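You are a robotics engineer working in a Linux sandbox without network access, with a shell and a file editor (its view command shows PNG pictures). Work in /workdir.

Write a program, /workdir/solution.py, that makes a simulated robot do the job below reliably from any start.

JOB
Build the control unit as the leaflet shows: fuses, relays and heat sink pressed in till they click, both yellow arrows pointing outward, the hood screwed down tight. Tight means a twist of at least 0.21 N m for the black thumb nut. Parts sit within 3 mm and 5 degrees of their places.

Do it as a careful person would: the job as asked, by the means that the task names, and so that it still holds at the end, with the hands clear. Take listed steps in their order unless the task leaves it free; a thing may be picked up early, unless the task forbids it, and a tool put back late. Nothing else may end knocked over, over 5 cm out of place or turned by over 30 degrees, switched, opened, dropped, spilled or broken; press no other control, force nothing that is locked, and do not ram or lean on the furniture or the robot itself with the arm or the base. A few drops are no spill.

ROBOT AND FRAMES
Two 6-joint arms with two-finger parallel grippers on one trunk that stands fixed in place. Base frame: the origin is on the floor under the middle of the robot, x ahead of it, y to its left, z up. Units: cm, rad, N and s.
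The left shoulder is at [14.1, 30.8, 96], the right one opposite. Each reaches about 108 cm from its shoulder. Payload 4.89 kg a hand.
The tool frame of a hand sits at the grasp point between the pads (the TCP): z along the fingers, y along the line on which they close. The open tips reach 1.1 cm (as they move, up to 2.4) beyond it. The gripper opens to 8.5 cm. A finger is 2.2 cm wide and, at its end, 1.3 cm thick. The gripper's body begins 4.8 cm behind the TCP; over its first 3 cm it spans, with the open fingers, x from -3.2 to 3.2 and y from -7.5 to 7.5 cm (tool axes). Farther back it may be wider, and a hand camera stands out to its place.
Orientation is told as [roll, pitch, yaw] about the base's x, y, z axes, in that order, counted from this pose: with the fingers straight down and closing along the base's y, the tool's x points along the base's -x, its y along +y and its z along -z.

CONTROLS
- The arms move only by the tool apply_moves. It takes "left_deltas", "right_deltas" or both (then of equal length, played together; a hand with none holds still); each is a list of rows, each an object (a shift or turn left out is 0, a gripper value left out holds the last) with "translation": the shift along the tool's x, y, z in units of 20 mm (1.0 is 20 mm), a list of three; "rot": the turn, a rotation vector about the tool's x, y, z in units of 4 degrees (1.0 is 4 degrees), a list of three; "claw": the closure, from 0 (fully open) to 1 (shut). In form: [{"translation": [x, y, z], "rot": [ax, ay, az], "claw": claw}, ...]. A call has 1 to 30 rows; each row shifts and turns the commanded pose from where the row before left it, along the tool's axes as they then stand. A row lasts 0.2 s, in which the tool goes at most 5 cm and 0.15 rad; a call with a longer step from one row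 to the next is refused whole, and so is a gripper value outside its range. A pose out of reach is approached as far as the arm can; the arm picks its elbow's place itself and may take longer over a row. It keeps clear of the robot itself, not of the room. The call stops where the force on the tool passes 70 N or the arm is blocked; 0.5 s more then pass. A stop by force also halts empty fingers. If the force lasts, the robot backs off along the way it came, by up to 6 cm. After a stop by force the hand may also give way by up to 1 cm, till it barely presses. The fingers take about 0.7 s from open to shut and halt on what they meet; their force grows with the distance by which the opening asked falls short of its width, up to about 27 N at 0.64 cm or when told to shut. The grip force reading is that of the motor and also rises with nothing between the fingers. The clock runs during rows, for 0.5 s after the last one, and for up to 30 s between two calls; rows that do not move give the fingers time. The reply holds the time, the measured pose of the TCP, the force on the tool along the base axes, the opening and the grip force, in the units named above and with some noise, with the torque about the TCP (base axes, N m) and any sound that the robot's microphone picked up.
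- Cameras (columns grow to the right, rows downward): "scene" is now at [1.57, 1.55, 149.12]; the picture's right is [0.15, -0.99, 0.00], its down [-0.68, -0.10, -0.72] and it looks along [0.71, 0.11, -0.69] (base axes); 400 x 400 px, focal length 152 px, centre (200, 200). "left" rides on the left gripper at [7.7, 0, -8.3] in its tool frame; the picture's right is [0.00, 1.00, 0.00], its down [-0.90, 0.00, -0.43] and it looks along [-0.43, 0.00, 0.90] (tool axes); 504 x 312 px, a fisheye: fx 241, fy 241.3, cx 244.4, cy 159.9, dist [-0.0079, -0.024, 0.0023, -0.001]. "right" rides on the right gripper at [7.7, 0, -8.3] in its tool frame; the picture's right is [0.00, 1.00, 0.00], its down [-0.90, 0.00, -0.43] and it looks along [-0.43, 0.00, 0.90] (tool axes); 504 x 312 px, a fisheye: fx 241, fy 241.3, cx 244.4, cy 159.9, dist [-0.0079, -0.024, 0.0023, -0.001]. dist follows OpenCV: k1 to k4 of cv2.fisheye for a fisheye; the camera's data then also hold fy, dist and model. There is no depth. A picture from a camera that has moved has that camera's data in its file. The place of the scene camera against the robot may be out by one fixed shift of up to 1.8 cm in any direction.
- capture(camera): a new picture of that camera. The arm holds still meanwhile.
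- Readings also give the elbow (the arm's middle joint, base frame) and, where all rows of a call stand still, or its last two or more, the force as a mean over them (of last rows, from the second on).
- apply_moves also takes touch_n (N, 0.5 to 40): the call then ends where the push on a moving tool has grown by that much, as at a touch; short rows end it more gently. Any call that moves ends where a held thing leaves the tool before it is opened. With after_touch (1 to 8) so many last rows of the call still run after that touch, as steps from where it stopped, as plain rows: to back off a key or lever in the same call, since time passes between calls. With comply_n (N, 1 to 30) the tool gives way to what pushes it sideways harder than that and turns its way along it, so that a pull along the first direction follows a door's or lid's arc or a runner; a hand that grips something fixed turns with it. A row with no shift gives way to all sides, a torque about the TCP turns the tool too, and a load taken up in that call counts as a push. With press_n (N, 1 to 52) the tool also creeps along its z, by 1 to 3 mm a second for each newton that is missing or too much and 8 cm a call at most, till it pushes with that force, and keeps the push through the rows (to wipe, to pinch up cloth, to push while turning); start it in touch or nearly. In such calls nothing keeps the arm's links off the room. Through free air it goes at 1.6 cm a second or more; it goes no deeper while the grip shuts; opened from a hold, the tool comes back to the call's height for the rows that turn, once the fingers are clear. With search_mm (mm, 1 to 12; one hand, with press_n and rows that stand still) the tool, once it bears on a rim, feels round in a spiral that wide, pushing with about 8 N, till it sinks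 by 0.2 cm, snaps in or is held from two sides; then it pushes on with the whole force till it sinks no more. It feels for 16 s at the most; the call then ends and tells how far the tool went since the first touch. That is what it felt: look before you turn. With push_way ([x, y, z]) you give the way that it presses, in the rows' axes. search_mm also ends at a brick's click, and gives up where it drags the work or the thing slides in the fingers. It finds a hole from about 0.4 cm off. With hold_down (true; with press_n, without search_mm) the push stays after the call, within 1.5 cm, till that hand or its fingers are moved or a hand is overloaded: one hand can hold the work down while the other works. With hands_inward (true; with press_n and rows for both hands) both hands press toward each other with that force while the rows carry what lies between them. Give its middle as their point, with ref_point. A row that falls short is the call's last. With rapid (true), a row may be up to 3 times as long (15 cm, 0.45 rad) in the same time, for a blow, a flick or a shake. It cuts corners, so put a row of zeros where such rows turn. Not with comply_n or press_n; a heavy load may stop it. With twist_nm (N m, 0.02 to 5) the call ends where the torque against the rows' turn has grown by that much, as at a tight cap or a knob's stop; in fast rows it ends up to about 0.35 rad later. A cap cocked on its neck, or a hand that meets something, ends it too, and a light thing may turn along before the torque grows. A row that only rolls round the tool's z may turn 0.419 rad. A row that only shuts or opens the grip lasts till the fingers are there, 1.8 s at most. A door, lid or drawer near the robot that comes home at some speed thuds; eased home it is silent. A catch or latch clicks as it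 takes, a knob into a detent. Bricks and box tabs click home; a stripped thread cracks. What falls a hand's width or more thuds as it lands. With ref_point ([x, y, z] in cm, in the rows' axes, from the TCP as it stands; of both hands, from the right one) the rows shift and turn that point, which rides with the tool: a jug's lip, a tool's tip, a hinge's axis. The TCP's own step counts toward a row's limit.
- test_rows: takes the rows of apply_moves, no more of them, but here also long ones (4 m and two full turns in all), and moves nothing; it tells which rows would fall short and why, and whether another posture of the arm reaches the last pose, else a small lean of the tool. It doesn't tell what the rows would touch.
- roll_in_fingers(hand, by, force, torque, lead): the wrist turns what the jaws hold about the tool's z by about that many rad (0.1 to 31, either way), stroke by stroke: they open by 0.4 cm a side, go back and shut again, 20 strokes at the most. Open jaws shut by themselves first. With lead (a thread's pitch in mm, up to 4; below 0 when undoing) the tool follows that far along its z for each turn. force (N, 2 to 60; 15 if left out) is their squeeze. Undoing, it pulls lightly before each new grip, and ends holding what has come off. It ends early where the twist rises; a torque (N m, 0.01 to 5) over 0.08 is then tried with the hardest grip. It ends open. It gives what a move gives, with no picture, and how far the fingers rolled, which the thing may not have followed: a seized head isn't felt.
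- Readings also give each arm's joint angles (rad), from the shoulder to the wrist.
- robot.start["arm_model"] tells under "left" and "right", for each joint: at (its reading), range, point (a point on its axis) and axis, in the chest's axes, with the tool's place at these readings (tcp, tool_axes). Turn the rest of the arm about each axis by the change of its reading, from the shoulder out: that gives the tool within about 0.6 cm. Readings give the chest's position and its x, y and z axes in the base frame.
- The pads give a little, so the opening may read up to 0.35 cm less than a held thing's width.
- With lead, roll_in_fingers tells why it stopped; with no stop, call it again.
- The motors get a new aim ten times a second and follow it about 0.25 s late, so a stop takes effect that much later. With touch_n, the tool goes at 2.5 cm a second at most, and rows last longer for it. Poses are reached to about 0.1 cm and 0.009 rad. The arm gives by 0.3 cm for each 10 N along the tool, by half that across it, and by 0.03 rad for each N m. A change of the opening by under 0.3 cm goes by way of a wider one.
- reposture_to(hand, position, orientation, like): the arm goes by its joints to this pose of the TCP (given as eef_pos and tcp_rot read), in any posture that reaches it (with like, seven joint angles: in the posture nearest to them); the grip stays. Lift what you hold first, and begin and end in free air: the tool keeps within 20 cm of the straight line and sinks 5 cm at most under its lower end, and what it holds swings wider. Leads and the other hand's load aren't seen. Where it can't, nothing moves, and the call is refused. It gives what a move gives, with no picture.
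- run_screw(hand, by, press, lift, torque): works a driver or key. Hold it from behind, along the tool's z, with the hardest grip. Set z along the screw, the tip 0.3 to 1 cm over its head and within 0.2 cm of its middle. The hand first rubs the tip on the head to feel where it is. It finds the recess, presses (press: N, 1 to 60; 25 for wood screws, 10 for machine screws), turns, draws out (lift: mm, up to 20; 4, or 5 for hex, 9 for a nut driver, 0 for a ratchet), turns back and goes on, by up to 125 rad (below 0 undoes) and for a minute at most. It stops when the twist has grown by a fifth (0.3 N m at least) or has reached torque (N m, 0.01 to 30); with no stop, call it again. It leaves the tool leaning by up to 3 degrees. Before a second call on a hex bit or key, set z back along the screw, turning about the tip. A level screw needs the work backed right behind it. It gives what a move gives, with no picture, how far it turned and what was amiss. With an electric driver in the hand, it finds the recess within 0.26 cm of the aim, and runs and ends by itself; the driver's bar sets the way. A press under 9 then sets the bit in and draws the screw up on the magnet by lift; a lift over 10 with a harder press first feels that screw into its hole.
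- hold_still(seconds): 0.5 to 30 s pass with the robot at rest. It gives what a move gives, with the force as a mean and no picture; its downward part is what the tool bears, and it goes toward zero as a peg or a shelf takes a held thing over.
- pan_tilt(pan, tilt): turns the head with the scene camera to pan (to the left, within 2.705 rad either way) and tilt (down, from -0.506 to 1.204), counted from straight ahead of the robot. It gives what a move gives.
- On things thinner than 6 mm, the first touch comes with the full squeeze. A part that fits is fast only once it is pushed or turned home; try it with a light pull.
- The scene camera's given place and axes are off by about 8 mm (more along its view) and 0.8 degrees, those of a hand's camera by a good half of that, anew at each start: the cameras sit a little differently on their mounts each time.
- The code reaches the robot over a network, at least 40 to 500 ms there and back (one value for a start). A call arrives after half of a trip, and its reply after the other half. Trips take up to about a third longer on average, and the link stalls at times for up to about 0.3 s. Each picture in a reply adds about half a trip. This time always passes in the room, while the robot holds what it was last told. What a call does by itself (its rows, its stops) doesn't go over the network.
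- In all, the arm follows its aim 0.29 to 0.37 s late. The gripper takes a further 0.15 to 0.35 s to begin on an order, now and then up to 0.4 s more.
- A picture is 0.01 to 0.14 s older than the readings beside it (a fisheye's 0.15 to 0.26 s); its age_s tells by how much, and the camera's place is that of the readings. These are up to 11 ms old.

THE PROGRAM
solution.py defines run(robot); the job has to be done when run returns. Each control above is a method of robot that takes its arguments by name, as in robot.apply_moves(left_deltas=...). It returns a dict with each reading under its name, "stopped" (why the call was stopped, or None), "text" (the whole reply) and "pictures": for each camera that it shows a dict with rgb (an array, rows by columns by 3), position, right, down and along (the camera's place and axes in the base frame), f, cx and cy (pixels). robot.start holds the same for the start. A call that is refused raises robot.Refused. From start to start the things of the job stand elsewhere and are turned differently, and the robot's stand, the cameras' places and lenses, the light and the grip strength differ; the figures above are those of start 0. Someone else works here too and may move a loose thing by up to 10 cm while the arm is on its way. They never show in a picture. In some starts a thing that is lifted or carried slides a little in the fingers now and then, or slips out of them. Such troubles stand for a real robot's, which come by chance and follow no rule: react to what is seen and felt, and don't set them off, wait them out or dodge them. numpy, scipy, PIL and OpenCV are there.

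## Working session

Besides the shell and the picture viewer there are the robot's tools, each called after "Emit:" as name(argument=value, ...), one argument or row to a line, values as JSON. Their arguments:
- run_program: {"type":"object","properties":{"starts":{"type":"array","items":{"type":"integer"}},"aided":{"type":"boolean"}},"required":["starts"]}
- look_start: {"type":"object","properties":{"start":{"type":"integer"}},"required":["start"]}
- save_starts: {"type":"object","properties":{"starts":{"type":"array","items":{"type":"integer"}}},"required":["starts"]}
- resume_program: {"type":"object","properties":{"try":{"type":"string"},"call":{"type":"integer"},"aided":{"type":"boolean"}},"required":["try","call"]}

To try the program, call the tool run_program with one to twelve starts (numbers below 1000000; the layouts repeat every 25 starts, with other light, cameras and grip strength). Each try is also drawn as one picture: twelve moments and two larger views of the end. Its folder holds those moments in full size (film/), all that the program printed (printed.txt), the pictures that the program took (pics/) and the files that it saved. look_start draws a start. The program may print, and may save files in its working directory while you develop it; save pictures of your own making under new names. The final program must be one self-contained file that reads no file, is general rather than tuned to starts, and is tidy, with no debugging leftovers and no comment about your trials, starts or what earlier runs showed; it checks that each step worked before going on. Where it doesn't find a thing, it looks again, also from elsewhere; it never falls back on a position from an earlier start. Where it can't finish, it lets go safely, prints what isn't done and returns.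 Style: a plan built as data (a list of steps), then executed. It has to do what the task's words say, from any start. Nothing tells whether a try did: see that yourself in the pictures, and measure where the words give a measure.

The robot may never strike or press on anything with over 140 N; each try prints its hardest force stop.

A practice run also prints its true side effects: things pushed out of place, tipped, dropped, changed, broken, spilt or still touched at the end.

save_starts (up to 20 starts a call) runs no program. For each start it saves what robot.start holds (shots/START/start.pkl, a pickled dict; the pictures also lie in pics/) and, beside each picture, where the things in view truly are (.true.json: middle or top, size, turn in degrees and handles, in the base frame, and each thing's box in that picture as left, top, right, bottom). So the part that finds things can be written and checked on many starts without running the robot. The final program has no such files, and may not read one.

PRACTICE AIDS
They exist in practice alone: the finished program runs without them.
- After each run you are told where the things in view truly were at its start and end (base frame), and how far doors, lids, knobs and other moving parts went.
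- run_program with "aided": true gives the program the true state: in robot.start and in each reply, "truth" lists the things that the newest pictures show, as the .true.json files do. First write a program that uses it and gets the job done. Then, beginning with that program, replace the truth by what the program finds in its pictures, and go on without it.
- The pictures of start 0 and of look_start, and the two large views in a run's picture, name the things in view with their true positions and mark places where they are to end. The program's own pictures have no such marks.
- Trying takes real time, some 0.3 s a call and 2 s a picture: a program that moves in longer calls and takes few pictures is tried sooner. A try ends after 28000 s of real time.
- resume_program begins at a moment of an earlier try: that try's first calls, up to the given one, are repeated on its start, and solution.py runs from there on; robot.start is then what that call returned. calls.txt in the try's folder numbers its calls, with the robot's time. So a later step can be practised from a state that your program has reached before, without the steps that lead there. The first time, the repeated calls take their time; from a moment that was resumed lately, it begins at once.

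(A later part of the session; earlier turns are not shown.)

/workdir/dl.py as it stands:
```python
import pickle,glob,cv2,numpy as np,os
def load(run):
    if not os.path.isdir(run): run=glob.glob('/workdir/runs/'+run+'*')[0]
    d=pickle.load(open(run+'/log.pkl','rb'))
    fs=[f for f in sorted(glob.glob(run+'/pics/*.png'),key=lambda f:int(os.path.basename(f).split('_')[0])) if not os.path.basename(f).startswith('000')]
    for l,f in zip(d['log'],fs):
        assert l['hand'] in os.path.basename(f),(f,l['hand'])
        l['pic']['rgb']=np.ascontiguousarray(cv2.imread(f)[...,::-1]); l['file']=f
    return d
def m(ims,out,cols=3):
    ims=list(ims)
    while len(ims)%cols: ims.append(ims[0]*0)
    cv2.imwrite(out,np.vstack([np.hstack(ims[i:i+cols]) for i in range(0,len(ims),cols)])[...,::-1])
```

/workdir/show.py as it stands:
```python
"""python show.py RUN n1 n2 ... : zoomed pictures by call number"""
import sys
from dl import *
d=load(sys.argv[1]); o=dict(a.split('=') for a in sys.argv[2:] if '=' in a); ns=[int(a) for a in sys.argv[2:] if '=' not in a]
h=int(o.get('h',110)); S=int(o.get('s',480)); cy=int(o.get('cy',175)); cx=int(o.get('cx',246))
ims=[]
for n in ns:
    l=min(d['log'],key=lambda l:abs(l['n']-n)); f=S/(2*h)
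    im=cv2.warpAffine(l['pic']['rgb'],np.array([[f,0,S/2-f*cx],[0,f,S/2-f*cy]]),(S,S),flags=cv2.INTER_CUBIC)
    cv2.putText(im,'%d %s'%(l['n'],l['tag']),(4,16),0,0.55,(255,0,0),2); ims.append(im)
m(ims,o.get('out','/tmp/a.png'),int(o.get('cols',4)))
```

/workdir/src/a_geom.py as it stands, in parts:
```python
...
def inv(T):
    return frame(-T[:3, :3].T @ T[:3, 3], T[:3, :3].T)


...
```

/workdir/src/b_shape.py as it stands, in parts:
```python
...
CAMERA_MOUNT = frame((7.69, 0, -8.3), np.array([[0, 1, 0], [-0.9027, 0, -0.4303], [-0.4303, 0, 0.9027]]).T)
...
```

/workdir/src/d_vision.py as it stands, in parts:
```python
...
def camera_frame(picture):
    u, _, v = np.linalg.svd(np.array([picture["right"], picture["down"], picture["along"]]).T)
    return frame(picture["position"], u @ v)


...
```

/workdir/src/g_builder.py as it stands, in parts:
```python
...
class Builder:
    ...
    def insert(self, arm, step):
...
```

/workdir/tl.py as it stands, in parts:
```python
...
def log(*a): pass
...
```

View /workdir/start0/pics/000_scene.png

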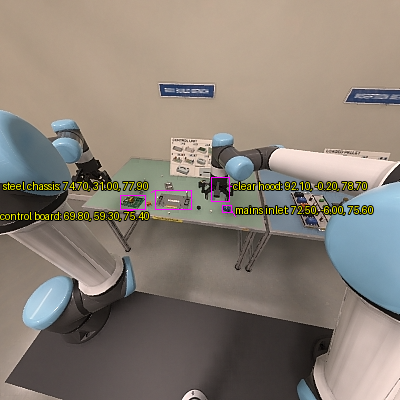

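```bash
cd /workdir && grep -v -E "hold |host |align |hover |grasp |comfort" runs/012_start30/printed.txt | cut -c1-260 | tail -130
```

```text
[68 143s seat spacer] lowered stopped in row 5: TOUCH 2.085 [0.2 0.7 0.9] tq: [0.0, 0.03, -0.01] | w: 1.17 | ff: 23.3
[70 146s lowered spacer] pushed None 1.090 [-0.9  0.2  0.5] mf: [-1.32, 0.81, 3.45] | tq: [0.01, 0.01, 0.03] | w: 1.17 | ff: 23.5
[71 154s lowered spacer] searched stopped in row 6: it sank and bears again, or is held from two sides; the commanded pose is now the measured one 0.000 [ 0.1  0.5 -0.1] mf: [-1.07, 0.2, 7.09] | tq: [0.02, 0.01, 0.0] | w: 1.17 | ff: 24.1 | the left tool went s
[73 157s searched spacer] eased 0.003 [ 0.3 -0.3  0.5]
[78 164s done spacer] done 0.517 [-0.05  -0.111 -0.03   0.007 -0.029 -0.   ] truth-est [ 0.   -0.15  0.05] yaw -0.0 tilt 0
======== step 2 spacer call 78 clock 164.0 cpu 28
[83 175s close spacer] close look 0.514 [-0.048 -0.007  0.     0.     0.     0.   ] truth-est [ 0.16  0.   -0.02] yaw -0.0 tilt 0
[86 180s close spacer] gripped 1.170 [-0.2 -0.1  0. ] [ 0.148  0.081  0.002  0.001 -0.    -0.   ]
[96 194s seat spacer] lowered stopped in row 5: TOUCH 2.111 [ 0.1 -0.5  0.6] tq: [0.01, 0.01, 0.03] | w: 1.17 | ff: 23.5
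[98 196s lowered spacer] pushed None 1.579 [-3.9  2.4  1.3] mf: [-2.47, 1.44, 5.02] | tq: [0.05, 0.09, -0.01] | w: 1.14 | ff: 23.7
[99 216s lowered spacer] searched None -0.141 [-10.8   0.5   6.9] mf: [-1.47, 0.57, 6.51] | tq: [0.01, 0.23, -0.04] | w: 1.11 | ff: 23.3 | the left tool went since the first touch: [-0.01, -0.04, -0.2]
[101 218s searched spacer] eased -0.111 [-6.2  1.9  2.6]
[106 227s done spacer] done 0.412 [ 0.032 -0.016  0.034  0.008 -0.012 -0.   ] truth-est [ 0.07 -0.05  0.05] yaw 0.0 tilt 0
======== step 3 spacer call 106 clock 226.6 cpu 31
[111 239s close spacer] close look 0.545 [-0.011  0.004  0.     0.     0.     0.   ] truth-est [ 0.13 -0.01 -0.02] yaw -0.0 tilt 0
[114 244s close spacer] gripped 1.190 [-0.3  0.2  0.3] [-0.161  0.075  0.007 -0.001  0.002  0.002]
[124 257s seat spacer] lowered stopped in row 5: TOUCH 2.094 [-0.7 -0.4 -0.6] tq: [0.01, -0.02, 0.02] | w: 1.19 | ff: 24.5
[126 260s lowered spacer] pushed None 0.524 [-0.4 -0.4  0.4] mf: [-0.65, -0.13, 1.92] | tq: [0.01, -0.01, 0.0] | w: 1.19 | ff: 23.3
[127 266s lowered spacer] searched stopped in row 6: it sank and bears again, or is held from two sides; the commanded pose is now the measured one 0.052 [-0.4  0.1  0.7] mf: [-0.68, -0.22, 7.36] | tq: [-0.05, -0.02, 0.01] | w: 1.19 | ff: 23.9 | the left tool 
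[129 268s searched spacer] eased 0.053 [ 0.4  0.2 -0.4]
[134 275s done spacer] done 0.528 [-0.008 -0.048 -0.17   0.012 -0.    -0.   ] truth-est [ 0.03 -0.02  0.05] yaw -0.0 tilt 0
======== step 4 board call 134 clock 275.2 cpu 35
[139 284s close board] close look 0.633 [-0.004 -0.008  0.     0.     0.    -0.004] truth-est [ 0.05  0.01 -0.02] yaw 0.9 tilt 0
[142 290s close board] gripped 2.810 [ 0.9 -0.5  0.8] [ 0.03  -0.021 -0.029  0.002  0.001  0.003]
[152 306s seat board] lowered stopped in row 10: TOUCH 0.008 [-0.2 -0.9  0.7] tq: [0.07, -0.02, 0.0] | w: 2.81 | ff: 24.0
[154 309s lowered board] eased 0.007 [-0.3  0.6 -0.3]
[159 316s done board] done 0.605 [ 0.051  0.098 -0.02  -0.001  0.01  -0.003] truth-est [0.11 0.08 0.05] yaw -0.0 tilt 0
======== step 5 fuse call 159 clock 315.7 cpu 38
[164 324s close fuse] close look 0.439 [ 0.046 -0.051  0.     0.     0.     0.002] truth-est [0.11 0.09 0.02] yaw 0.5 tilt 9
[167 329s close fuse] gripped 1.020 [-0.7  0.2  4.1] [ 0.02  -0.    -0.125 -0.005 -0.    -0.003]
[176 344s seat fuse] lowered stopped in row 6: TOUCH 0.368 [ 0.2 -0.4 -0.1] tq: [-0.03, -0.01, 0.01] | w: 1.02 | ff: 23.7
[178 347s lowered fuse] pressed 8 None 0.250 [-1.8 -0.4  8.7] mf: [-1.44, 0.3, 7.31] | tq: [0.04, 0.02, 0.03] | w: 1.02 | ff: 23.5
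[180 350s pressed fuse] SOUND {'heard': 'snap'}
[180 350s pressed fuse] pressed 12 None -0.046 [-3.2 -0.9 10.8] mf: [-2.03, -0.79, 9.97] | tq: [0.0, 0.03, 0.01] | w: 1.02 | ff: 24.0 | heard: snap
[182 352s pressed fuse] eased -0.044 [ 1.4 -0.3 -0.4]
[187 360s done fuse] done 0.272 [-0.    -0.019 -0.187 -0.036  0.001  0.006] truth-est [ 0.08  0.11 -0.06] yaw 0.1 tilt 7
======== step 6 fuse call 187 clock 359.7 cpu 40
[192 371s close fuse] close look 0.406 [ 0.027  0.099  0.     0.     0.    -0.022] truth-est [ 0.05 -0.02  0.02] yaw 0.2 tilt 9
[195 376s close fuse] gripped 1.000 [0.  0.5 0.4] [ 0.084  0.121 -0.094 -0.005  0.    -0.004]
[202 390s seat fuse] lowered stopped in row 6: TOUCH 0.404 [-0.5  0.4  0.3] tq: [0.0, 0.03, -0.01] | w: 1.0 | ff: 23.7
[204 392s lowered fuse] pressed 8 None 0.264 [-2.8  0.7  9. ] mf: [-1.84, 0.57, 7.36] | tq: [0.02, 0.02, 0.04] | w: 1.0 | ff: 24.0
[206 396s pressed fuse] pressed 12 None 0.197 [-3.4  0.8 13.2] mf: [-3.3, 0.93, 11.36] | tq: [0.0, 0.1, -0.01] | w: 1.0 | ff: 24.4
[208 398s pressed fuse] pressed 16 None 0.191 [-5.2  1.8 17.5] mf: [-4.81, 1.59, 15.84] | tq: [-0.08, 0.11, 0.04] | w: 1.0 | ff: 24.4
[210 402s pressed fuse] pressed 20 None 0.168 [-5.4  1.6 19.8] mf: [-5.92, 2.04, 19.36] | tq: [-0.1, 0.11, 0.01] | w: 1.0 | ff: 23.9
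[212 404s pressed fuse] pressed 26 None 0.157 [-8.3  3.6 25.2] mf: [-7.94, 2.61, 25.31] | tq: [-0.13, 0.16, 0.04] | w: 1.0 | ff: 23.7
[214 408s pressed fuse] pressed 36 None 0.146 [-10.7   3.   35.8] mf: [-11.02, 3.54, 35.15] | tq: [-0.21, 0.22, -0.01] | w: 1.0 | ff: 23.7
[216 410s pressed fuse] eased 0.201 [-1.5  0.8  2.7]
[221 417s done fuse] done 0.301 [ 0.017 -0.097  0.119  0.028  0.002 -0.012] truth-est [ 0.08 -0.1   0.24] yaw 0.2 tilt 5
======== step 7 sink call 221 clock 417.2 cpu 42
[232 446s search] search leaflet 1.1/0 {'leaflet': 1, 'chassis': 1, 'hood': 1, 'rest': 1, 'inlet': 1, 'relay': 2, 'fan': 1, 'nut': 2, 'spacer': 4, 'board': 1, 'fuse': 2, 'sink': 1}
[238 464s close sink] close look 0.575 [ 0.202 -0.078  0.     0.     0.    -0.009] truth-est [ 0.07 -0.   -0.02] yaw 0.9 tilt 0
[241 469s close sink] gripped 2.190 [ 0.3 -0.4 -0.2] [-0.156 -0.057 -0.133 -0.001  0.001  0.004]
[246 479s seat sink] SOUND {'heard': 'snap'}
[246 479s seat sink] lowered stopped in row 8: TOUCH 0.126 [ 0.6  0.2 -0.2] tq: [-0.1, -0.08, 0.02] | w: 2.19 | ff: 23.8 | heard: snap
[248 482s lowered sink] pressed 8 None 0.098 [-2.3 -0.1  7.9] mf: [-2.45, 0.82, 7.22] | tq: [-0.09, 0.05, 0.03] | w: 2.19 | ff: 23.6
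[250 485s pressed sink] pressed 12 None 0.082 [-3.9  1.7 12.3] mf: [-3.41, 1.19, 11.47] | tq: [-0.06, 0.08, 0.02] | w: 2.19 | ff: 24.3
[252 488s pressed sink] pressed 16 None 0.081 [-4.6  1.5 16.2] mf: [-4.68, 1.21, 15.64] | tq: [-0.05, 0.1, 0.0] | w: 2.19 | ff: 23.4
[254 491s pressed sink] pressed 20 None 0.069 [-5.6  1.4 19.9] mf: [-5.83, 1.65, 19.2] | tq: [-0.04, 0.18, -0.03] | w: 2.19 | ff: 24.3
[256 494s pressed sink] pressed 26 None -0.762 [-5.4 -0.7 22.7] mf: [-5.67, 0.61, 21.84] | tq: [0.02, 0.16, -0.01] | w: 2.19 | ff: 24.1
[258 497s pressed sink] pressed 36 None -0.791 [-9.5  0.7 35.7] mf: [-8.95, 1.04, 34.64] | tq: [0.03, 0.27, 0.01] | w: 2.19 | ff: 23.8
[260 499s pressed sink] SOUND {'heard': 'pop'}
[260 499s pressed sink] eased -0.731 [ 0.1 -0.4  0.1]
[265 506s done sink] done 0.581 [ 0.009 -0.127 -0.041 -0.024 -0.003 -0.003] truth-est [ 0.04 -0.01  0.09] yaw 0.2 tilt 0
======== step 8 relay call 265 clock 506.1 cpu 51
[270 518s close relay] close look 0.633 [ 0.023 -0.023  0.     0.     0.     0.002] truth-est [ 0.05  0.01 -0.02] yaw -0.4 tilt 0
[273 523s close relay] gripped 2.090 [-0.5 -0.5 -0.7] [ 0.012 -0.014 -0.057  0.001 -0.002  0.002]
[280 536s seat relay] lowered stopped in row 5: TOUCH 0.504 [-0.3 -0.2 -0.1] tq: [-0.01, 0.02, 0.05] | w: 2.09 | ff: 23.3
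[282 539s lowered relay] SOUND {'heard': 'snap'}
[282 539s lowered relay] pressed 8 None 0.046 [-6.4  0.8  7.4] mf: [-4.24, 0.01, 6.51] | tq: [0.03, 0.16, 0.01] | w: 2.09 | ff: 23.8 | heard: snap
[284 542s pressed relay] eased 0.054 [-4.  -0.2  1. ]
[289 549s done relay] done 0.562 [-0.047  0.033  0.157 -0.02   0.024 -0.004] truth-est [0.05 0.04 0.09] yaw 0.2 tilt 0
======== step 9 relay call 289 clock 548.7 cpu 52
[294 560s close relay] close look 0.590 [ 0.021 -0.031  0.     0.     0.    -0.006] truth-est [ 0.12  0.04 -0.02] yaw 0.7 tilt 0
[297 565s close relay] gripped 2.080 [0.2 0.1 0. ] [ 0.027  0.146  0.017 -0.001 -0.002 -0.004]
[303 578s seat relay] lowered stopped in row 6: TOUCH 0.564 [-1.2 -0.2  0.9] tq: [0.01, -0.01, -0.03] | w: 2.08 | ff: 24.1
[305 581s lowered relay] SOUND {'heard': 'snap'}
[305 581s lowered relay] pressed 8 None 0.046 [-2.6  2.   6.8] mf: [-2.49, 2.0, 5.6] | tq: [0.13, 0.06, 0.02] | w: 2.08 | ff: 23.5 | heard: snap
[307 583s pressed relay] eased 0.057 [-1.2  3.4  1.6]
[312 590s done relay] done 0.525 [-0.108 -0.014  0.048 -0.001  0.057  0.004] truth-est [0.04 0.02 0.09] yaw -0.0 tilt 0
======== step 10 inlet call 312 clock 589.8 cpu 54
[317 601s close inlet] close look 0.647 [-0.026 -0.019  0.     0.     0.     0.001] truth-est [ 0.09  0.02 -0.02] yaw -0.1 tilt 0
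[320 607s close inlet] gripped 2.010 [-0.1 -0.5  1.2] [ 0.066  0.079 -0.176  0.003 -0.003 -0.002]
[322 608s held inlet] spot [79.726 -9.608 74.018] 1.590
[324 614s held inlet] down [-0.026  0.033  0.011  0.002 -0.002 -0.   ]
[331 629s close inlet] close look 0.697 [-0.011 -0.031  0.     0.     0.     0.006] truth-est [ 0.08  0.08 -0.02] yaw -0.1 tilt 0
[334 635s close inlet] gripped 2.010 [-0.3  0.6  0.3] [ 0.049  0.032 -0.018  0.003  0.002 -0.   ]
[345 654s seat inlet] lowered stopped in row 10: TOUCH 0.099 [ 0.8  0.1 -0.4] tq: [0.0, -0.01, 0.0] | w: 2.01 | ff: 23.9
[347 656s lowered inlet] eased 0.102 [0.2 0.6 1. ]
[352 663s done inlet] done 0.584 [ 0.082 -0.02  -0.129 -0.017 -0.018 -0.007] truth-est [0.05 0.04 0.05] yaw 0.2 tilt 0
======== step 11 fan call 352 clock 663.1 cpu 59
[357 675s close fan] close look 0.718 [ 0.017 -0.016  0.     0.     0.     0.009] truth-est [ 0.08 -0.01 -0.02] yaw 0.8 tilt 0
[360 681s close fan] gripped 1.530 [-0.2 -1.3  0.5] [-0.067  0.008 -0.014 -0.     0.007 -0.004]
[369 696s seat fan] lowered stopped in row 10: TOUCH 0.082 [-0.6 -0.1  1.6] tq: [0.0, -0.03, 0.04] | w: 1.47 | ff: 24.3
[371 698s lowered fan] eased 0.095 [ 0.7 -0.3  0.1]
[376 706s done fan] done 0.557 [-0.083  0.075  0.135  0.024 -0.009 -0.019] truth-est [ 0.07 -0.06  0.05] yaw 0.1 tilt 0
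======== step 12 hood call 376 clock 705.5 cpu 63
[381 717s close hood] close look 0.660 [-0.026 -0.024  0.     0.     0.    -0.001] truth-est [ 0.03  0.03 -0.02] yaw 0.6 tilt 0
[384 722s close hood] gripped 1.210 [-0.5 -0.1  0.1] [ 0.08  -0.029  0.023  0.002 -0.001 -0.002]
[395 740s seat hood] lowered stopped in row 14: TOUCH 0.129 [-0.3  0.8 -2.1] tq: [-0.03, 0.01, 0.0] | w: 1.21 | ff: 23.6
[397 743s lowered hood] eased 0.121 [-0.8  1.1 -1. ]
[402 750s done hood] done 0.630 [ 0.012  0.056  0.134  0.005 -0.001 -0.005] truth-est [0.09 0.04 0.05] yaw 0.1 tilt 0
======== step 13 nut call 402 clock 750.2 cpu 67
[407 764s close nut] close look 0.630 [-0.022  0.012  0.     0.     0.     0.   ] truth-est [ 0.07  0.02 -0.02] yaw 0.0 tilt 0
[410 769s close nut] gripped 2.830 [-0.4  0.7  1.2] [ 0.067  0.007 -0.023  0.005  0.001 -0.004]
[419 782s seat nut] lowered stopped in row 6: TOUCH 1.268 [0.2 0.5 0.1] tq: [0.02, 0.02, -0.01] | w: 2.83 | ff: 23.1
[421 847s lowered nut] rolled 1.072 [-0.6 -0.3 -0.4] mf: [0.12, 0.08, -0.08] | tq: [-0.01, -0.03, 0.02] | w: 4.17 | ff: 0.1 | fingers rolled: 18.326 | strokes: 7
[423 911s rolled nut] rolled 1.320 [-0.3  0.1 -0.3] mf: [-0.84, 0.31, 4.39] | tq: [-0.02, 0.0, 0.01] | w: 0.0 | ff: 18.0 | fingers rolled: 12.566 | strokes: 5 | stopped: the grip shut on nothing
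[433 923s done nut] done 0.669 [-0.052  0.095  0.189  0.009  0.007 -0.   ] truth-est [-0.06 -0.    0.34] yaw 0.0 tilt 0
======== step 14 nut call 433 clock 923.3 cpu 74
[438 936s close nut] close look 0.617 [ 0.026 -0.023  0.     0.     0.     0.   ] truth-est [ 0.02 -0.04 -0.02] yaw 0.0 tilt 0
[441 942s close nut] gripped 2.810 [ 0.  -0.4 -0.2] [ 0.143  0.111 -0.    -0.001  0.     0.   ]
[451 957s seat nut] TROUBLE stopped in row 4: TOUCH
Traceback (most recent call last):
  File "solution.py", line 1453, in run
    _run(SPY)
    ~~~~^^^^^
  File "solution.py", line 1338, in run
    builder.carry_out(step)
    ~~~~~~~~~~~~~~~~~^^^^^^
  File "solution.py", line 1326, in carry_out
    self.insert(self.take(step), step)
    ~~~~~~~~~~~^^^^^^^^^^^^^^^^^^^^^^^
  File "solution.py", line 1270, in insert
    self.expect_free(arm.move(raised(arm.pose, entry + 0.5 - above_seat()), step=0.5, touch_n=6, rest=3))
    ~~~~~~~~~~~~~~~~^^^^^^^^^^^^^^^^^^^^^^^^^^^^^^^^^^^^^^^^^^^^^^^^^^^^^^^^^^^^^^^^^^^^^^^^^^^^^^^^^^^^^
  File "solution.py", line 1013, in expect_free
    raise Trouble(stop)
<run_path>.Trouble: stopped in row 4 (left hand): the force on the tool changed by as much as was asked; the commanded pose now lies on the row's line, as far along as the tool got

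real 882 s, cpu 78 s, calls 455, pictures 156, clock 960.8
```

View /workdir/runs/012_start30/film.png

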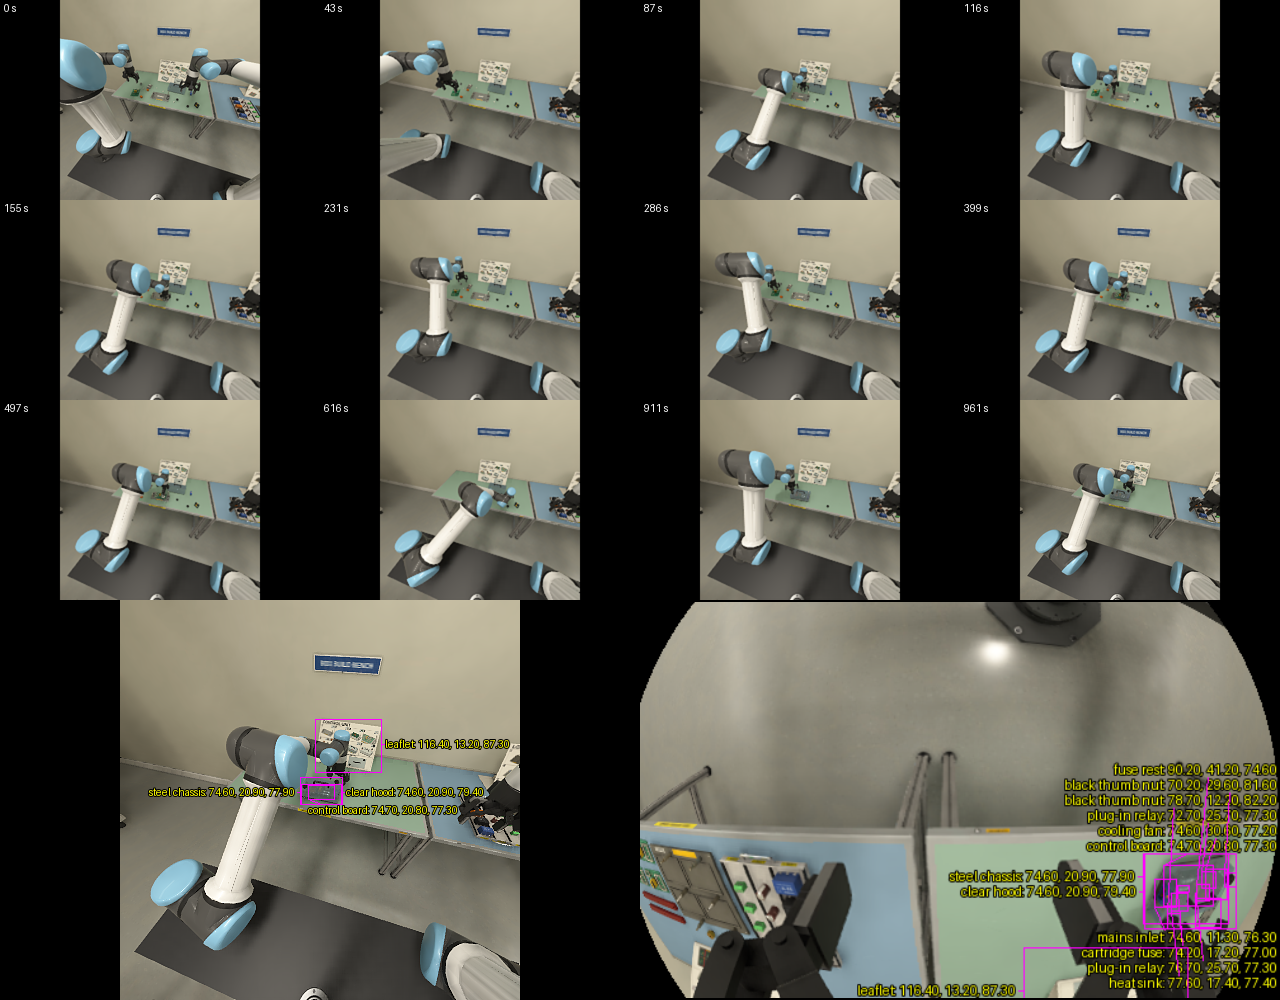

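```bash
cd /workdir && python show.py 012_start30 67 78 151 159 175 201 215 221 245 279 344 368 s=400 h=100 && cp /tmp/a.png /tmp/a1.png && python show.py 012_start30 394 402 418 420 422 424 433 450 s=400 h=110
```

```text
(no output)
```

View /tmp/a1.png

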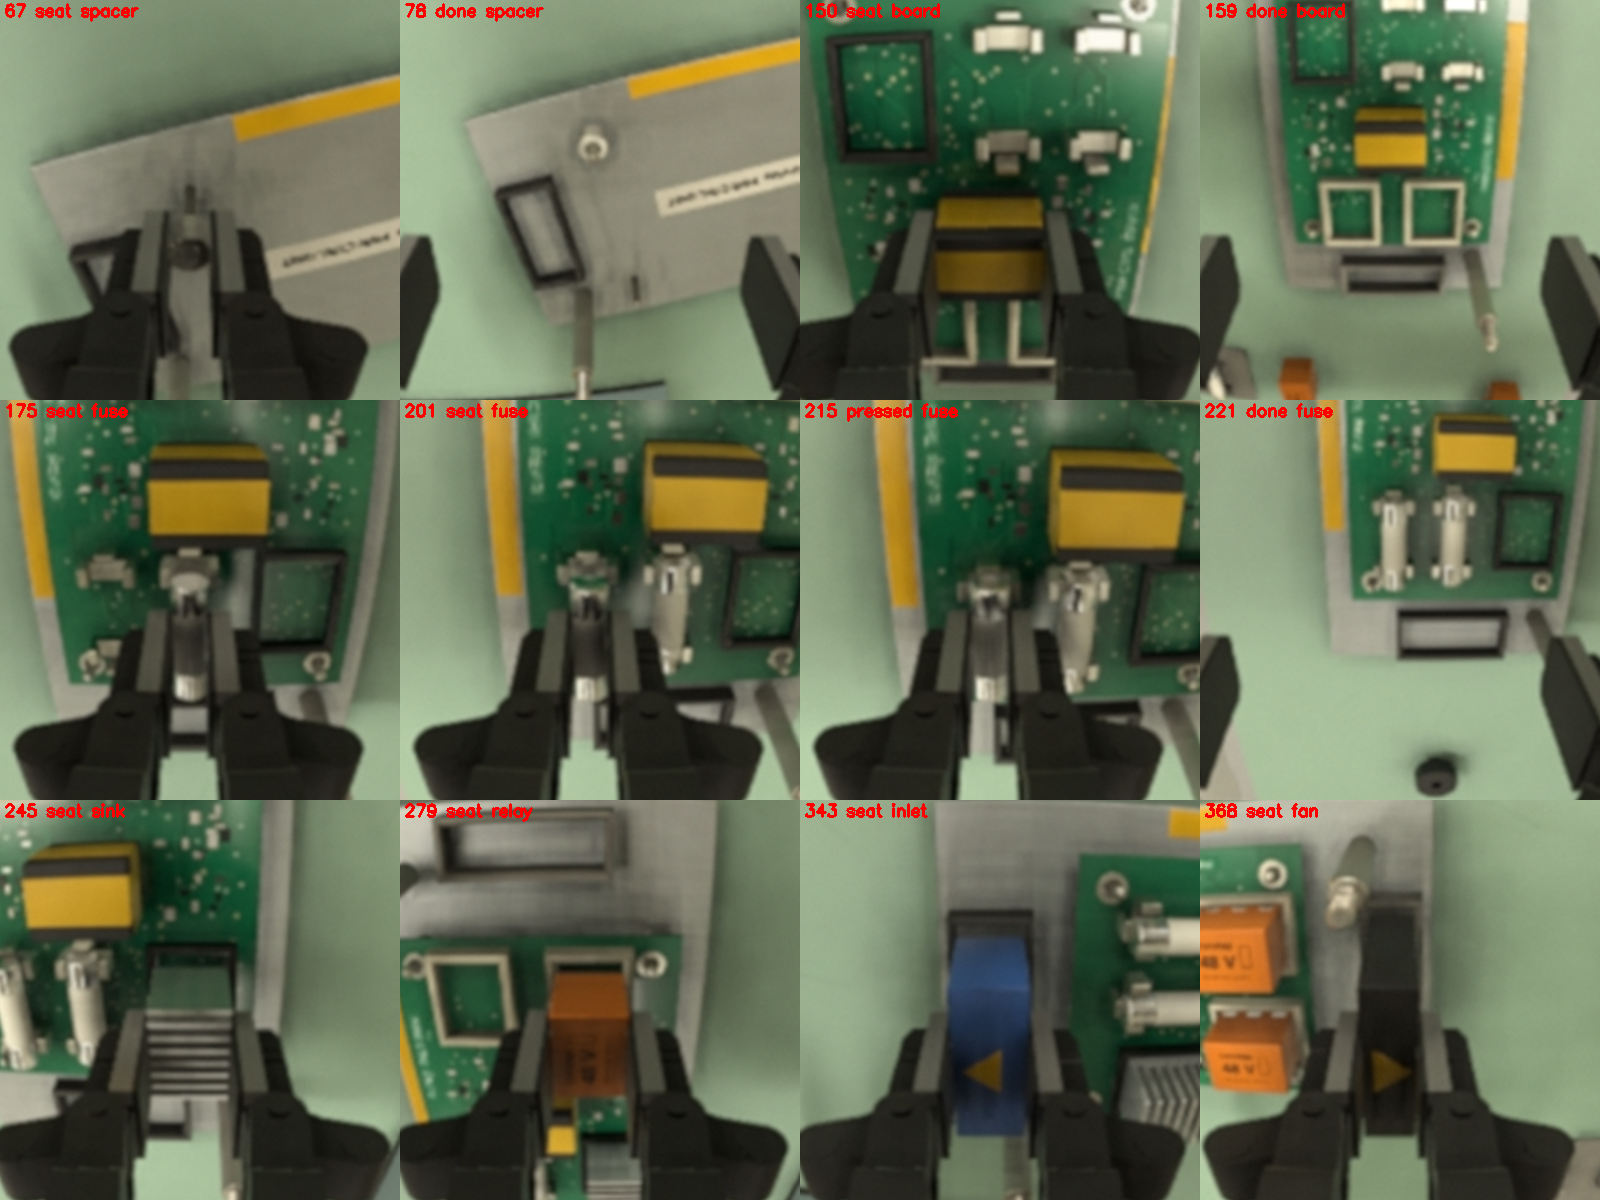

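View /tmp/a.png

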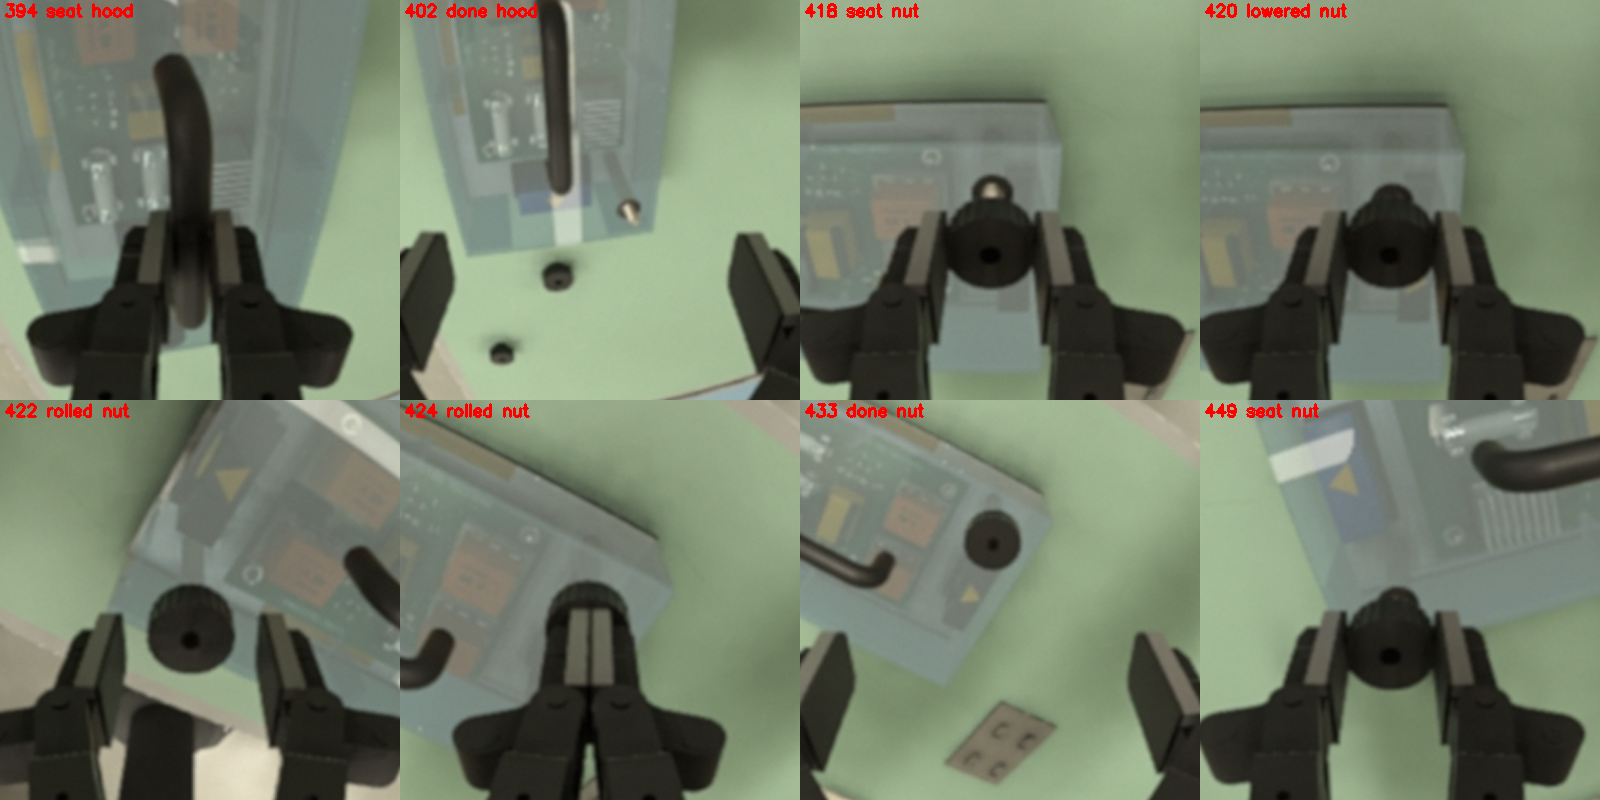

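```bash
cd /workdir && sed -n 60,75p runs/012_start30/calls.txt | cut -c1-400; cat > /tmp/n.py <<'E'
import sys; sys.path.insert(0,'/workdir')
from tl import *
d=pickle.load(open('/workdir/runs/012_start30/log.pkl','rb'))
C={c['n']:c for c in d['calls']}; L={l['n']:l for l in d['log']}
last=None
for n in range(134,222):
    if n in C:
        c=C[n]; r=c['r']; p=np.array(r['left_eef_pos']); print(n,c['tag'],c['kw'].get('left_deltas'),{k:v for k,v in c['kw'].items() if k not in('left_deltas','push_way')},p,np.array(r['left_tcp_rot']),r['clock'])
    elif n in L:
        T=camera_frame(L[n]['pic'])@inv(CAMERA_MOUNT); print('   pic',T[:3,3]-p)
E
python /tmp/n.py
```

```text
60 132.9 s apply_moves
61 134.7 s apply_moves
62 136.2 s apply_moves
63 136.4 s capture
64 139.4 s apply_moves
65 139.6 s capture
66 141.3 s apply_moves
67 141.5 s capture
68 143.3 s apply_moves
69 143.5 s capture
70 145.9 s apply_moves
71 154.5 s apply_moves
72 154.7 s capture
73 156.8 s apply_moves
74 158.5 s apply_moves
75 159.9 s apply_movesTraceback (most recent call last):
  File "/tmp/n.py", line 10, in <module>
    T=camera_frame(L[n]['pic'])@inv(CAMERA_MOUNT); print('   pic',T[:3,3]-p)
                                                                          ^
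NameError: name 'p' is not defined. Did you mean: 'np'?
```

```bash
cd /workdir && sed -i 's/range(134,222)/range(135,205)/' /tmp/n.py && python /tmp/n.py
```

```text
135 hover board 13 {} [74.11 54.8  86.41] [-0.003  0.002  0.216] 279.0
   pic [-0.062 -0.033 -0.026]
137 hover board 3 {} [74.11 54.8  86.41] [-0.003  0.002  0.216] 282.0
138 hover board 8 {} [73.92 54.66 79.89] [-0.003  0.     0.216] 284.4
   pic [-0.071 -0.026 -0.035]
140 close board 1 {} [73.92 54.66 79.89] [-0.003  0.002  0.208] 285.9
141 close board 7 {'touch_n': 6} [73.87 54.77 77.55] [-0.003  0.002  0.208] 288.1
142 close board 3 {} [73.87 54.76 77.56] [-0.003  0.     0.208] 290.1
143 close board 5 {} [73.85 54.78 79.52] [-0.003  0.     0.208] 291.8
   pic [-0.057 -0.041 -0.025]
145 seat board 22 {} [74.7  21.54 80.95] [-0.002  0.002  1.567] 297.7
   pic [-0.042 -0.028  0.002]
147 seat board 4 {} [74.65 21.44 80.96] [-0.002  0.002  1.567] 299.6
   pic [-0.054 -0.058 -0.008]
149 seat board 4 {} [74.65 21.43 80.96] [-0.002  0.002  1.567] 301.7
   pic [-0.054 -0.058 -0.008]
151 seat board 4 {} [74.65 21.43 80.96] [-0.002  0.002  1.567] 303.7
152 seat board 11 {'touch_n': 4} [74.64 21.51 79.49] [-0.002  0.     1.567] 306.4
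   pic [-0.07  -0.024 -0.015]
154 lowered board 6 {'press_n': 1} [74.64 21.51 79.49] [-0.002  0.     1.567] 308.7
155 lowered board 3 {} [74.62 21.52 79.38] [-0.002  0.002  1.567] 310.4
156 lowered board 4 {} [74.6  21.5  82.33] [-0.002  0.002  1.567] 312.0
157 lowered board 5 {} [74.56 21.58 87.21] [-0.002  0.002  1.567] 313.8
158 lowered board 3 {} [74.56 21.58 87.2 ] [-0.002  0.     1.567] 315.7
   pic [-0.057 -0.009 -0.009]
160 hover fuse 11 {} [87.78 41.53 86.33] [-0.002  0.005  1.52 ] 319.1
   pic [-0.084 -0.02  -0.048]
162 hover fuse 3 {} [87.78 41.53 86.32] [-0.002  0.005  1.52 ] 322.2
163 hover fuse 6 {} [87.82 41.46 79.  ] [-0.002  0.005  1.52 ] 324.2
   pic [-0.072 -0.031 -0.039]
165 close fuse 1 {} [87.71 41.32 79.02] [ 0.    -0.004  1.529] 325.5
166 close fuse 6 {'touch_n': 6} [87.71 41.34 77.4 ] [ 0.    -0.004  1.529] 327.4
167 close fuse 3 {} [87.74 41.34 77.53] [ 0.    -0.004  1.529] 329.2
168 close fuse 5 {} [87.72 41.23 79.46] [ 0.    -0.004  1.529] 331.0
   pic [-0.069 -0.017 -0.014]
170 seat fuse 30 {} [74.   17.09 80.5 ] [ 0.002 -0.002 -1.573] 338.1
   pic [-0.075 -0.027 -0.024]
172 seat fuse 4 {} [74.07 17.2  80.39] [ 0.002 -0.002 -1.573] 340.0
   pic [-0.067 -0.009 -0.012]
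174 seat fuse 4 {} [74.14 17.33 80.3 ] [ 0.002 -0.002 -1.573] 342.0
   pic [-0.055 -0.039 -0.032]
176 seat fuse 9 {'touch_n': 4} [74.12 17.32 79.61] [ 0.002 -0.002 -1.573] 344.2
   pic [-0.036 -0.033 -0.048]
178 lowered fuse 10 {'press_n': 8} [74.18 17.29 79.5 ] [ 0.005 -0.001 -1.571] 347.2
   pic [-0.068 -0.01  -0.02 ]
180 pressed fuse 10 {'press_n': 12} [74.2  17.33 79.2 ] [ 0.005 -0.003 -1.571] 350.2
   pic [-0.062 -0.029 -0.052]
182 pressed fuse 6 {'press_n': 1} [74.18 17.35 79.21] [ 0.003 -0.003 -1.573] 352.4
183 pressed fuse 3 {} [74.17 17.34 79.21] [ 0.001 -0.004 -1.573] 354.2
184 pressed fuse 3 {} [74.18 17.46 81.48] [ 0.003 -0.004 -1.573] 355.6
185 pressed fuse 5 {} [74.08 17.54 86.46] [ 0.001 -0.004 -1.573] 357.4
186 pressed fuse 3 {} [74.08 17.54 86.45] [ 0.001 -0.004 -1.573] 359.7
   pic [-0.066 -0.03  -0.011]
188 hover fuse 27 {} [92.46 41.07 86.35] [ 0.007 -0.002  1.527] 366.3
   pic [-0.068 -0.017 -0.003]
190 hover fuse 3 {} [92.47 41.07 86.35] [ 0.007 -0.002  1.527] 369.3
191 hover fuse 6 {} [92.43 41.27 79.14] [ 0.    -0.003  1.536] 371.3
   pic [-0.075 -0.055 -0.014]
193 close fuse 1 {} [92.52 41.3  79.15] [ 0.    -0.004  1.518] 372.6
194 close fuse 6 {'touch_n': 6} [92.43 41.13 77.44] [ 0.    -0.004  1.518] 374.5
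195 close fuse 3 {} [92.43 41.13 77.49] [ 0.    -0.004  1.518] 376.3
196 close fuse 5 {} [92.48 41.16 79.53] [ 0.    -0.004  1.518] 378.0
   pic [-0.041 -0.011 -0.014]
198 seat fuse 30 {} [71.81 17.34 80.42] [-0.001 -0.001 -1.571] 385.2
   pic [-0.05  -0.009 -0.031]
200 seat fuse 4 {} [71.75 17.24 80.32] [-0.001 -0.001 -1.571] 387.1
   pic [-0.081 -0.052 -0.038]
202 seat fuse 10 {'touch_n': 4} [71.68 17.19 79.59] [-0.001 -0.001 -1.571] 389.5
   pic [-0.102 -0.035 -0.026]
204 lowered fuse 10 {'press_n': 8} [71.71 17.18 79.45] [ 0.    -0.001 -1.571] 392.5
```

```bash
cd /workdir && cp solution.py /tmp/sol_backup.py && cat > solution.py <<'E'
import numpy as np, pickle
def run(robot):
    out=[]
    def go(tag,rows,**kw):
        r=robot.apply_moves(left_deltas=rows,**kw)
        out.append((tag,rows,kw,r['left_eef_pos'],r['left_tcp_rot'],r['clock'],r['stopped']))
    T=lambda x,y,z:{'translation':[x/2,y/2,z/2]}
    go('init',[T(-3,0,-2)]*4+[{}]*3)
    for s in (0.02,0.04,0.07,0.12):
        for i in range(10): go('x%g'%s,[T(s,0,0),{},{}])
    for i in range(10): go('alt.06',[T(0,0.06*(-1)**i,0),{},{}])
    for i in range(12): go('z.3',[T(0,0,0.3),{},{}])
    for i in range(8): go('z.05x6',[T(0,0,0.05)]*6+[{},{}])
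    for i in range(8): go('z.02x15',[T(0,0,0.02)]*15+[{},{}])
    for i in range(8): go('touch',[T(0,0,0.2*(-1)**i)]*5+[{},{}],touch_n=4)
    for i in range(6):
        go('up',[T(0,0,-1.5),{},{}])
        go('press',[{}]*2,press_n=3)
        go('still',[{}]*2)
    for i in range(8): go('updown',[T(0,0,-0.5),T(0,0,0.5),{},{}])
    for i in range(8): go('roll',[{'rot':[0,0,0.03]},{},{}])
    pickle.dump(out,open('out.pkl','wb'))
E
```

```text
(no output)
```

Emit:
run_program(
  starts=[1],
)

```text
start 1: the program ran to its end; ended at 193 s after 121 calls; force stops 0; side effects: none; picture: runs/013_start1/film.png
truly, at the start (base frame, cm): control board middle [71.5, 42.7, 75.4], turned -162.0 degrees; white spacer middle [63.2, 19.8, 74.6], turned -39.0 degrees; white spacer middle [85.5, 38.9, 74.6], turned 48.0 degrees; white spacer middle [68.9, -5.2, 74.6], turned -135.0 degrees; white spacer middle [89.0, 28.2, 74.6], turned -63.0 degrees; cooling fan middle [90.5, 10.6, 76.5], turned -164.0 degrees; mains inlet middle [85.7, -2.9, 75.6], turned -20.0 degrees; clear hood middle [103.7, -11.1, 78.7], turned 60.0 degrees; cartridge fuse middle [92.5, 38.0, 75.3], turned -81.0 degrees; cartridge fuse middle [97.2, 38.7, 75.3], turned -81.0 degrees; plug-in relay middle [99.3, 45.5, 75.2], turned -116.0 degrees; plug-in relay middle [80.9, 52.9, 75.2], turned 141.0 degrees; heat sink middle [91.8, 47.2, 75.2], turned -4.0 degrees; black thumb nut middle [71.6, -0.6, 74.9], turned 11.0 degrees; black thumb nut middle [76.7, -9.7, 74.9], turned -107.0 degrees; steel chassis middle [74.7, 21.0, 77.9], turned -90.0 degrees
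truly, at the end (base frame, cm): control board middle [71.5, 42.7, 75.4], turned -162.0 degrees; white spacer middle [63.2, 19.8, 74.6], turned -39.0 degrees; white spacer middle [85.5, 38.9, 74.6], turned 48.0 degrees; white spacer middle [68.9, -5.2, 74.6], turned -135.0 degrees; white spacer middle [89.0, 28.2, 74.6], turned -63.0 degrees; cooling fan middle [90.5, 10.6, 76.5], turned -164.0 degrees; mains inlet middle [85.7, -2.9, 75.6], turned -20.0 degrees; clear hood middle [103.7, -11.1, 78.7], turned 60.0 degrees; cartridge fuse middle [92.5, 38.0, 75.3], turned -81.0 degrees; cartridge fuse middle [97.2, 38.7, 75.3], turned -81.0 degrees; plug-in relay middle [99.3, 45.5, 75.2], turned -116.0 degrees; plug-in relay middle [80.9, 52.9, 75.2], turned 141.0 degrees; heat sink middle [91.8, 47.2, 75.2], turned -4.0 degrees; black thumb nut middle [71.6, -0.6, 74.9], turned 11.0 degrees; black thumb nut middle [76.7, -9.7, 74.9], turned -107.0 degrees; steel chassis middle [74.7, 21.0, 77.9], turned -90.0 degrees
```

```bash
cd /workdir && cp /tmp/sol_backup.py solution.py && cat > /tmp/n.py <<'E'
import pickle,numpy as np,itertools
np.set_printoptions(precision=3,suppress=True,linewidth=200)
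o=pickle.load(open('/workdir/runs/013_start1/out.pkl','rb'))
cmd=np.array(o[0][3]); res=[]
for tag,rows,kw,p,r,c,s in o[1:]:
    cmd=cmd+sum(np.array(x.get('translation',[0,0,0]))*2 for x in rows)*[-1,1,-1]
    res.append(('press' if tag in('up','still') else tag,np.array(p)-cmd,r))
for k,g in itertools.groupby(res,lambda x:x[0]):
    g=list(g); print(k); 
    print(np.array([x[1] for x in g]).T.round(2))
    if k in('roll','press'): print(np.array([x[2] for x in g]).T)
E
python /tmp/n.py
```

```text
x0.02
[[ 0.04 -0.03  0.    0.02  0.03 -0.04 -0.02  0.    0.02 -0.06]
 [-0.02 -0.04 -0.04 -0.04 -0.04 -0.07 -0.07 -0.06 -0.06 -0.1 ]
 [ 0.12  0.1   0.1   0.1   0.1   0.08  0.07  0.07  0.07  0.  ]]
x0.04
[[-0.02  0.02 -0.05 -0.01  0.   -0.05 -0.01  0.03 -0.03  0.01]
 [-0.1  -0.1  -0.11 -0.11 -0.01 -0.05 -0.04 -0.04 -0.08 -0.07]
 [-0.01 -0.01  0.    0.   -0.01  0.    0.    0.    0.01  0.01]]
x0.07
[[-0.06 -0.08 -0.01 -0.04 -0.07  0.   -0.04 -0.09 -0.02 -0.03]
 [ 0.01 -0.04 -0.04 -0.07 -0.08 -0.08 -0.12 -0.05 -0.05 -0.08]
 [ 0.01  0.02  0.02  0.04  0.02  0.02  0.01  0.01  0.    0.02]]
x0.12
[[-0.01 -0.02  0.01 -0.05 -0.05 -0.02  0.   -0.12 -0.08 -0.09]
 [ 0.01 -0.03 -0.06 -0.11 -0.02 -0.05 -0.08 -0.06 -0.07 -0.08]
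 [ 0.03  0.    0.02  0.01  0.    0.01  0.02  0.    0.01  0.01]]
alt.06
[[-0.11 -0.06 -0.11 -0.08 -0.08 -0.08 -0.1  -0.07 -0.11 -0.07]
 [-0.05 -0.11 -0.06 -0.11 -0.17 -0.11 -0.06 -0.11 -0.06 -0.1 ]
 [ 0.    0.01  0.03  0.01  0.01  0.01  0.01  0.    0.   -0.01]]
z.3
[[-0.07 -0.07 -0.07 -0.06 -0.05 -0.07 -0.07 -0.09 -0.09 -0.08 -0.08 -0.1 ]
 [-0.11 -0.1  -0.11 -0.1  -0.12 -0.12 -0.11 -0.1  -0.1  -0.12 -0.13 -0.1 ]
 [-0.01 -0.01  0.05  0.04  0.04  0.01  0.03  0.02  0.01  0.08  0.1   0.08]]
z.05x6
[[-0.1  -0.08 -0.07 -0.07 -0.07 -0.06 -0.06 -0.1 ]
 [-0.1  -0.1  -0.12 -0.12 -0.1  -0.12 -0.11 -0.11]
 [ 0.03  0.01  0.09  0.05  0.04  0.05  0.03  0.03]]
z.02x15
[[-0.11 -0.08 -0.08 -0.09 -0.07 -0.08 -0.05 -0.09]
 [-0.01 -0.11 -0.11 -0.02 -0.09 -0.11 -0.12 -0.11]
 [ 0.05  0.04  0.05  0.04  0.07  0.05  0.05  0.04]]
touch
[[-0.08 -0.08 -0.03 -0.04 -0.09 -0.06 -0.05 -0.04]
 [-0.09 -0.02 -0.1   0.   -0.15 -0.08 -0.08 -0.08]
 [ 0.07  0.04  0.08  0.05  0.04  0.05  0.06  0.08]]
press
[[-0.07 -0.05 -0.05 -0.05 -0.07 -0.07 -0.15 -0.13 -0.13 -0.15 -0.15 -0.15 -0.16 -0.16 -0.16 -0.15 -0.15 -0.15]
 [-0.07 -0.08 -0.08 -0.09 -0.09 -0.09 -0.2  -0.2  -0.2  -0.07 -0.07 -0.07 -0.07 -0.08 -0.08 -0.07 -0.07 -0.07]
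 [ 0.08 -0.15 -0.14 -0.14 -0.36 -0.35 -0.34 -0.56 -0.56 -0.57 -0.79 -0.78 -0.82 -1.05 -1.04 -1.03 -1.25 -1.24]]
[[0. 0. 0. 0. 0. 0. 0. 0. 0. 0. 0. 0. 0. 0. 0. 0. 0. 0.]
 [0. 0. 0. 0. 0. 0. 0. 0. 0. 0. 0. 0. 0. 0. 0. 0. 0. 0.]
 [0. 0. 0. 0. 0. 0. 0. 0. 0. 0. 0. 0. 0. 0. 0. 0. 0. 0.]]
updown
[[-0.14 -0.13 -0.13 -0.13 -0.14 -0.13 -0.12 -0.11]
 [-0.07 -0.07 -0.06 -0.07 -0.07 -0.07 -0.07 -0.07]
 [-1.24 -1.22 -1.2  -1.22 -1.25 -1.24 -1.22 -1.2 ]]
roll
[[-0.11 -0.11 -0.11 -0.11 -0.11 -0.11 -0.11 -0.11]
 [-0.07 -0.07 -0.07 -0.07 -0.07 -0.07 -0.08 -0.08]
 [-1.2  -1.2  -1.2  -1.2  -1.2  -1.2  -1.19 -1.19]]
[[ 0.     0.     0.     0.     0.     0.     0.     0.   ]
 [ 0.     0.     0.     0.     0.     0.     0.     0.   ]
 [ 0.     0.    -0.009 -0.009 -0.009 -0.009 -0.018 -0.018]]
```

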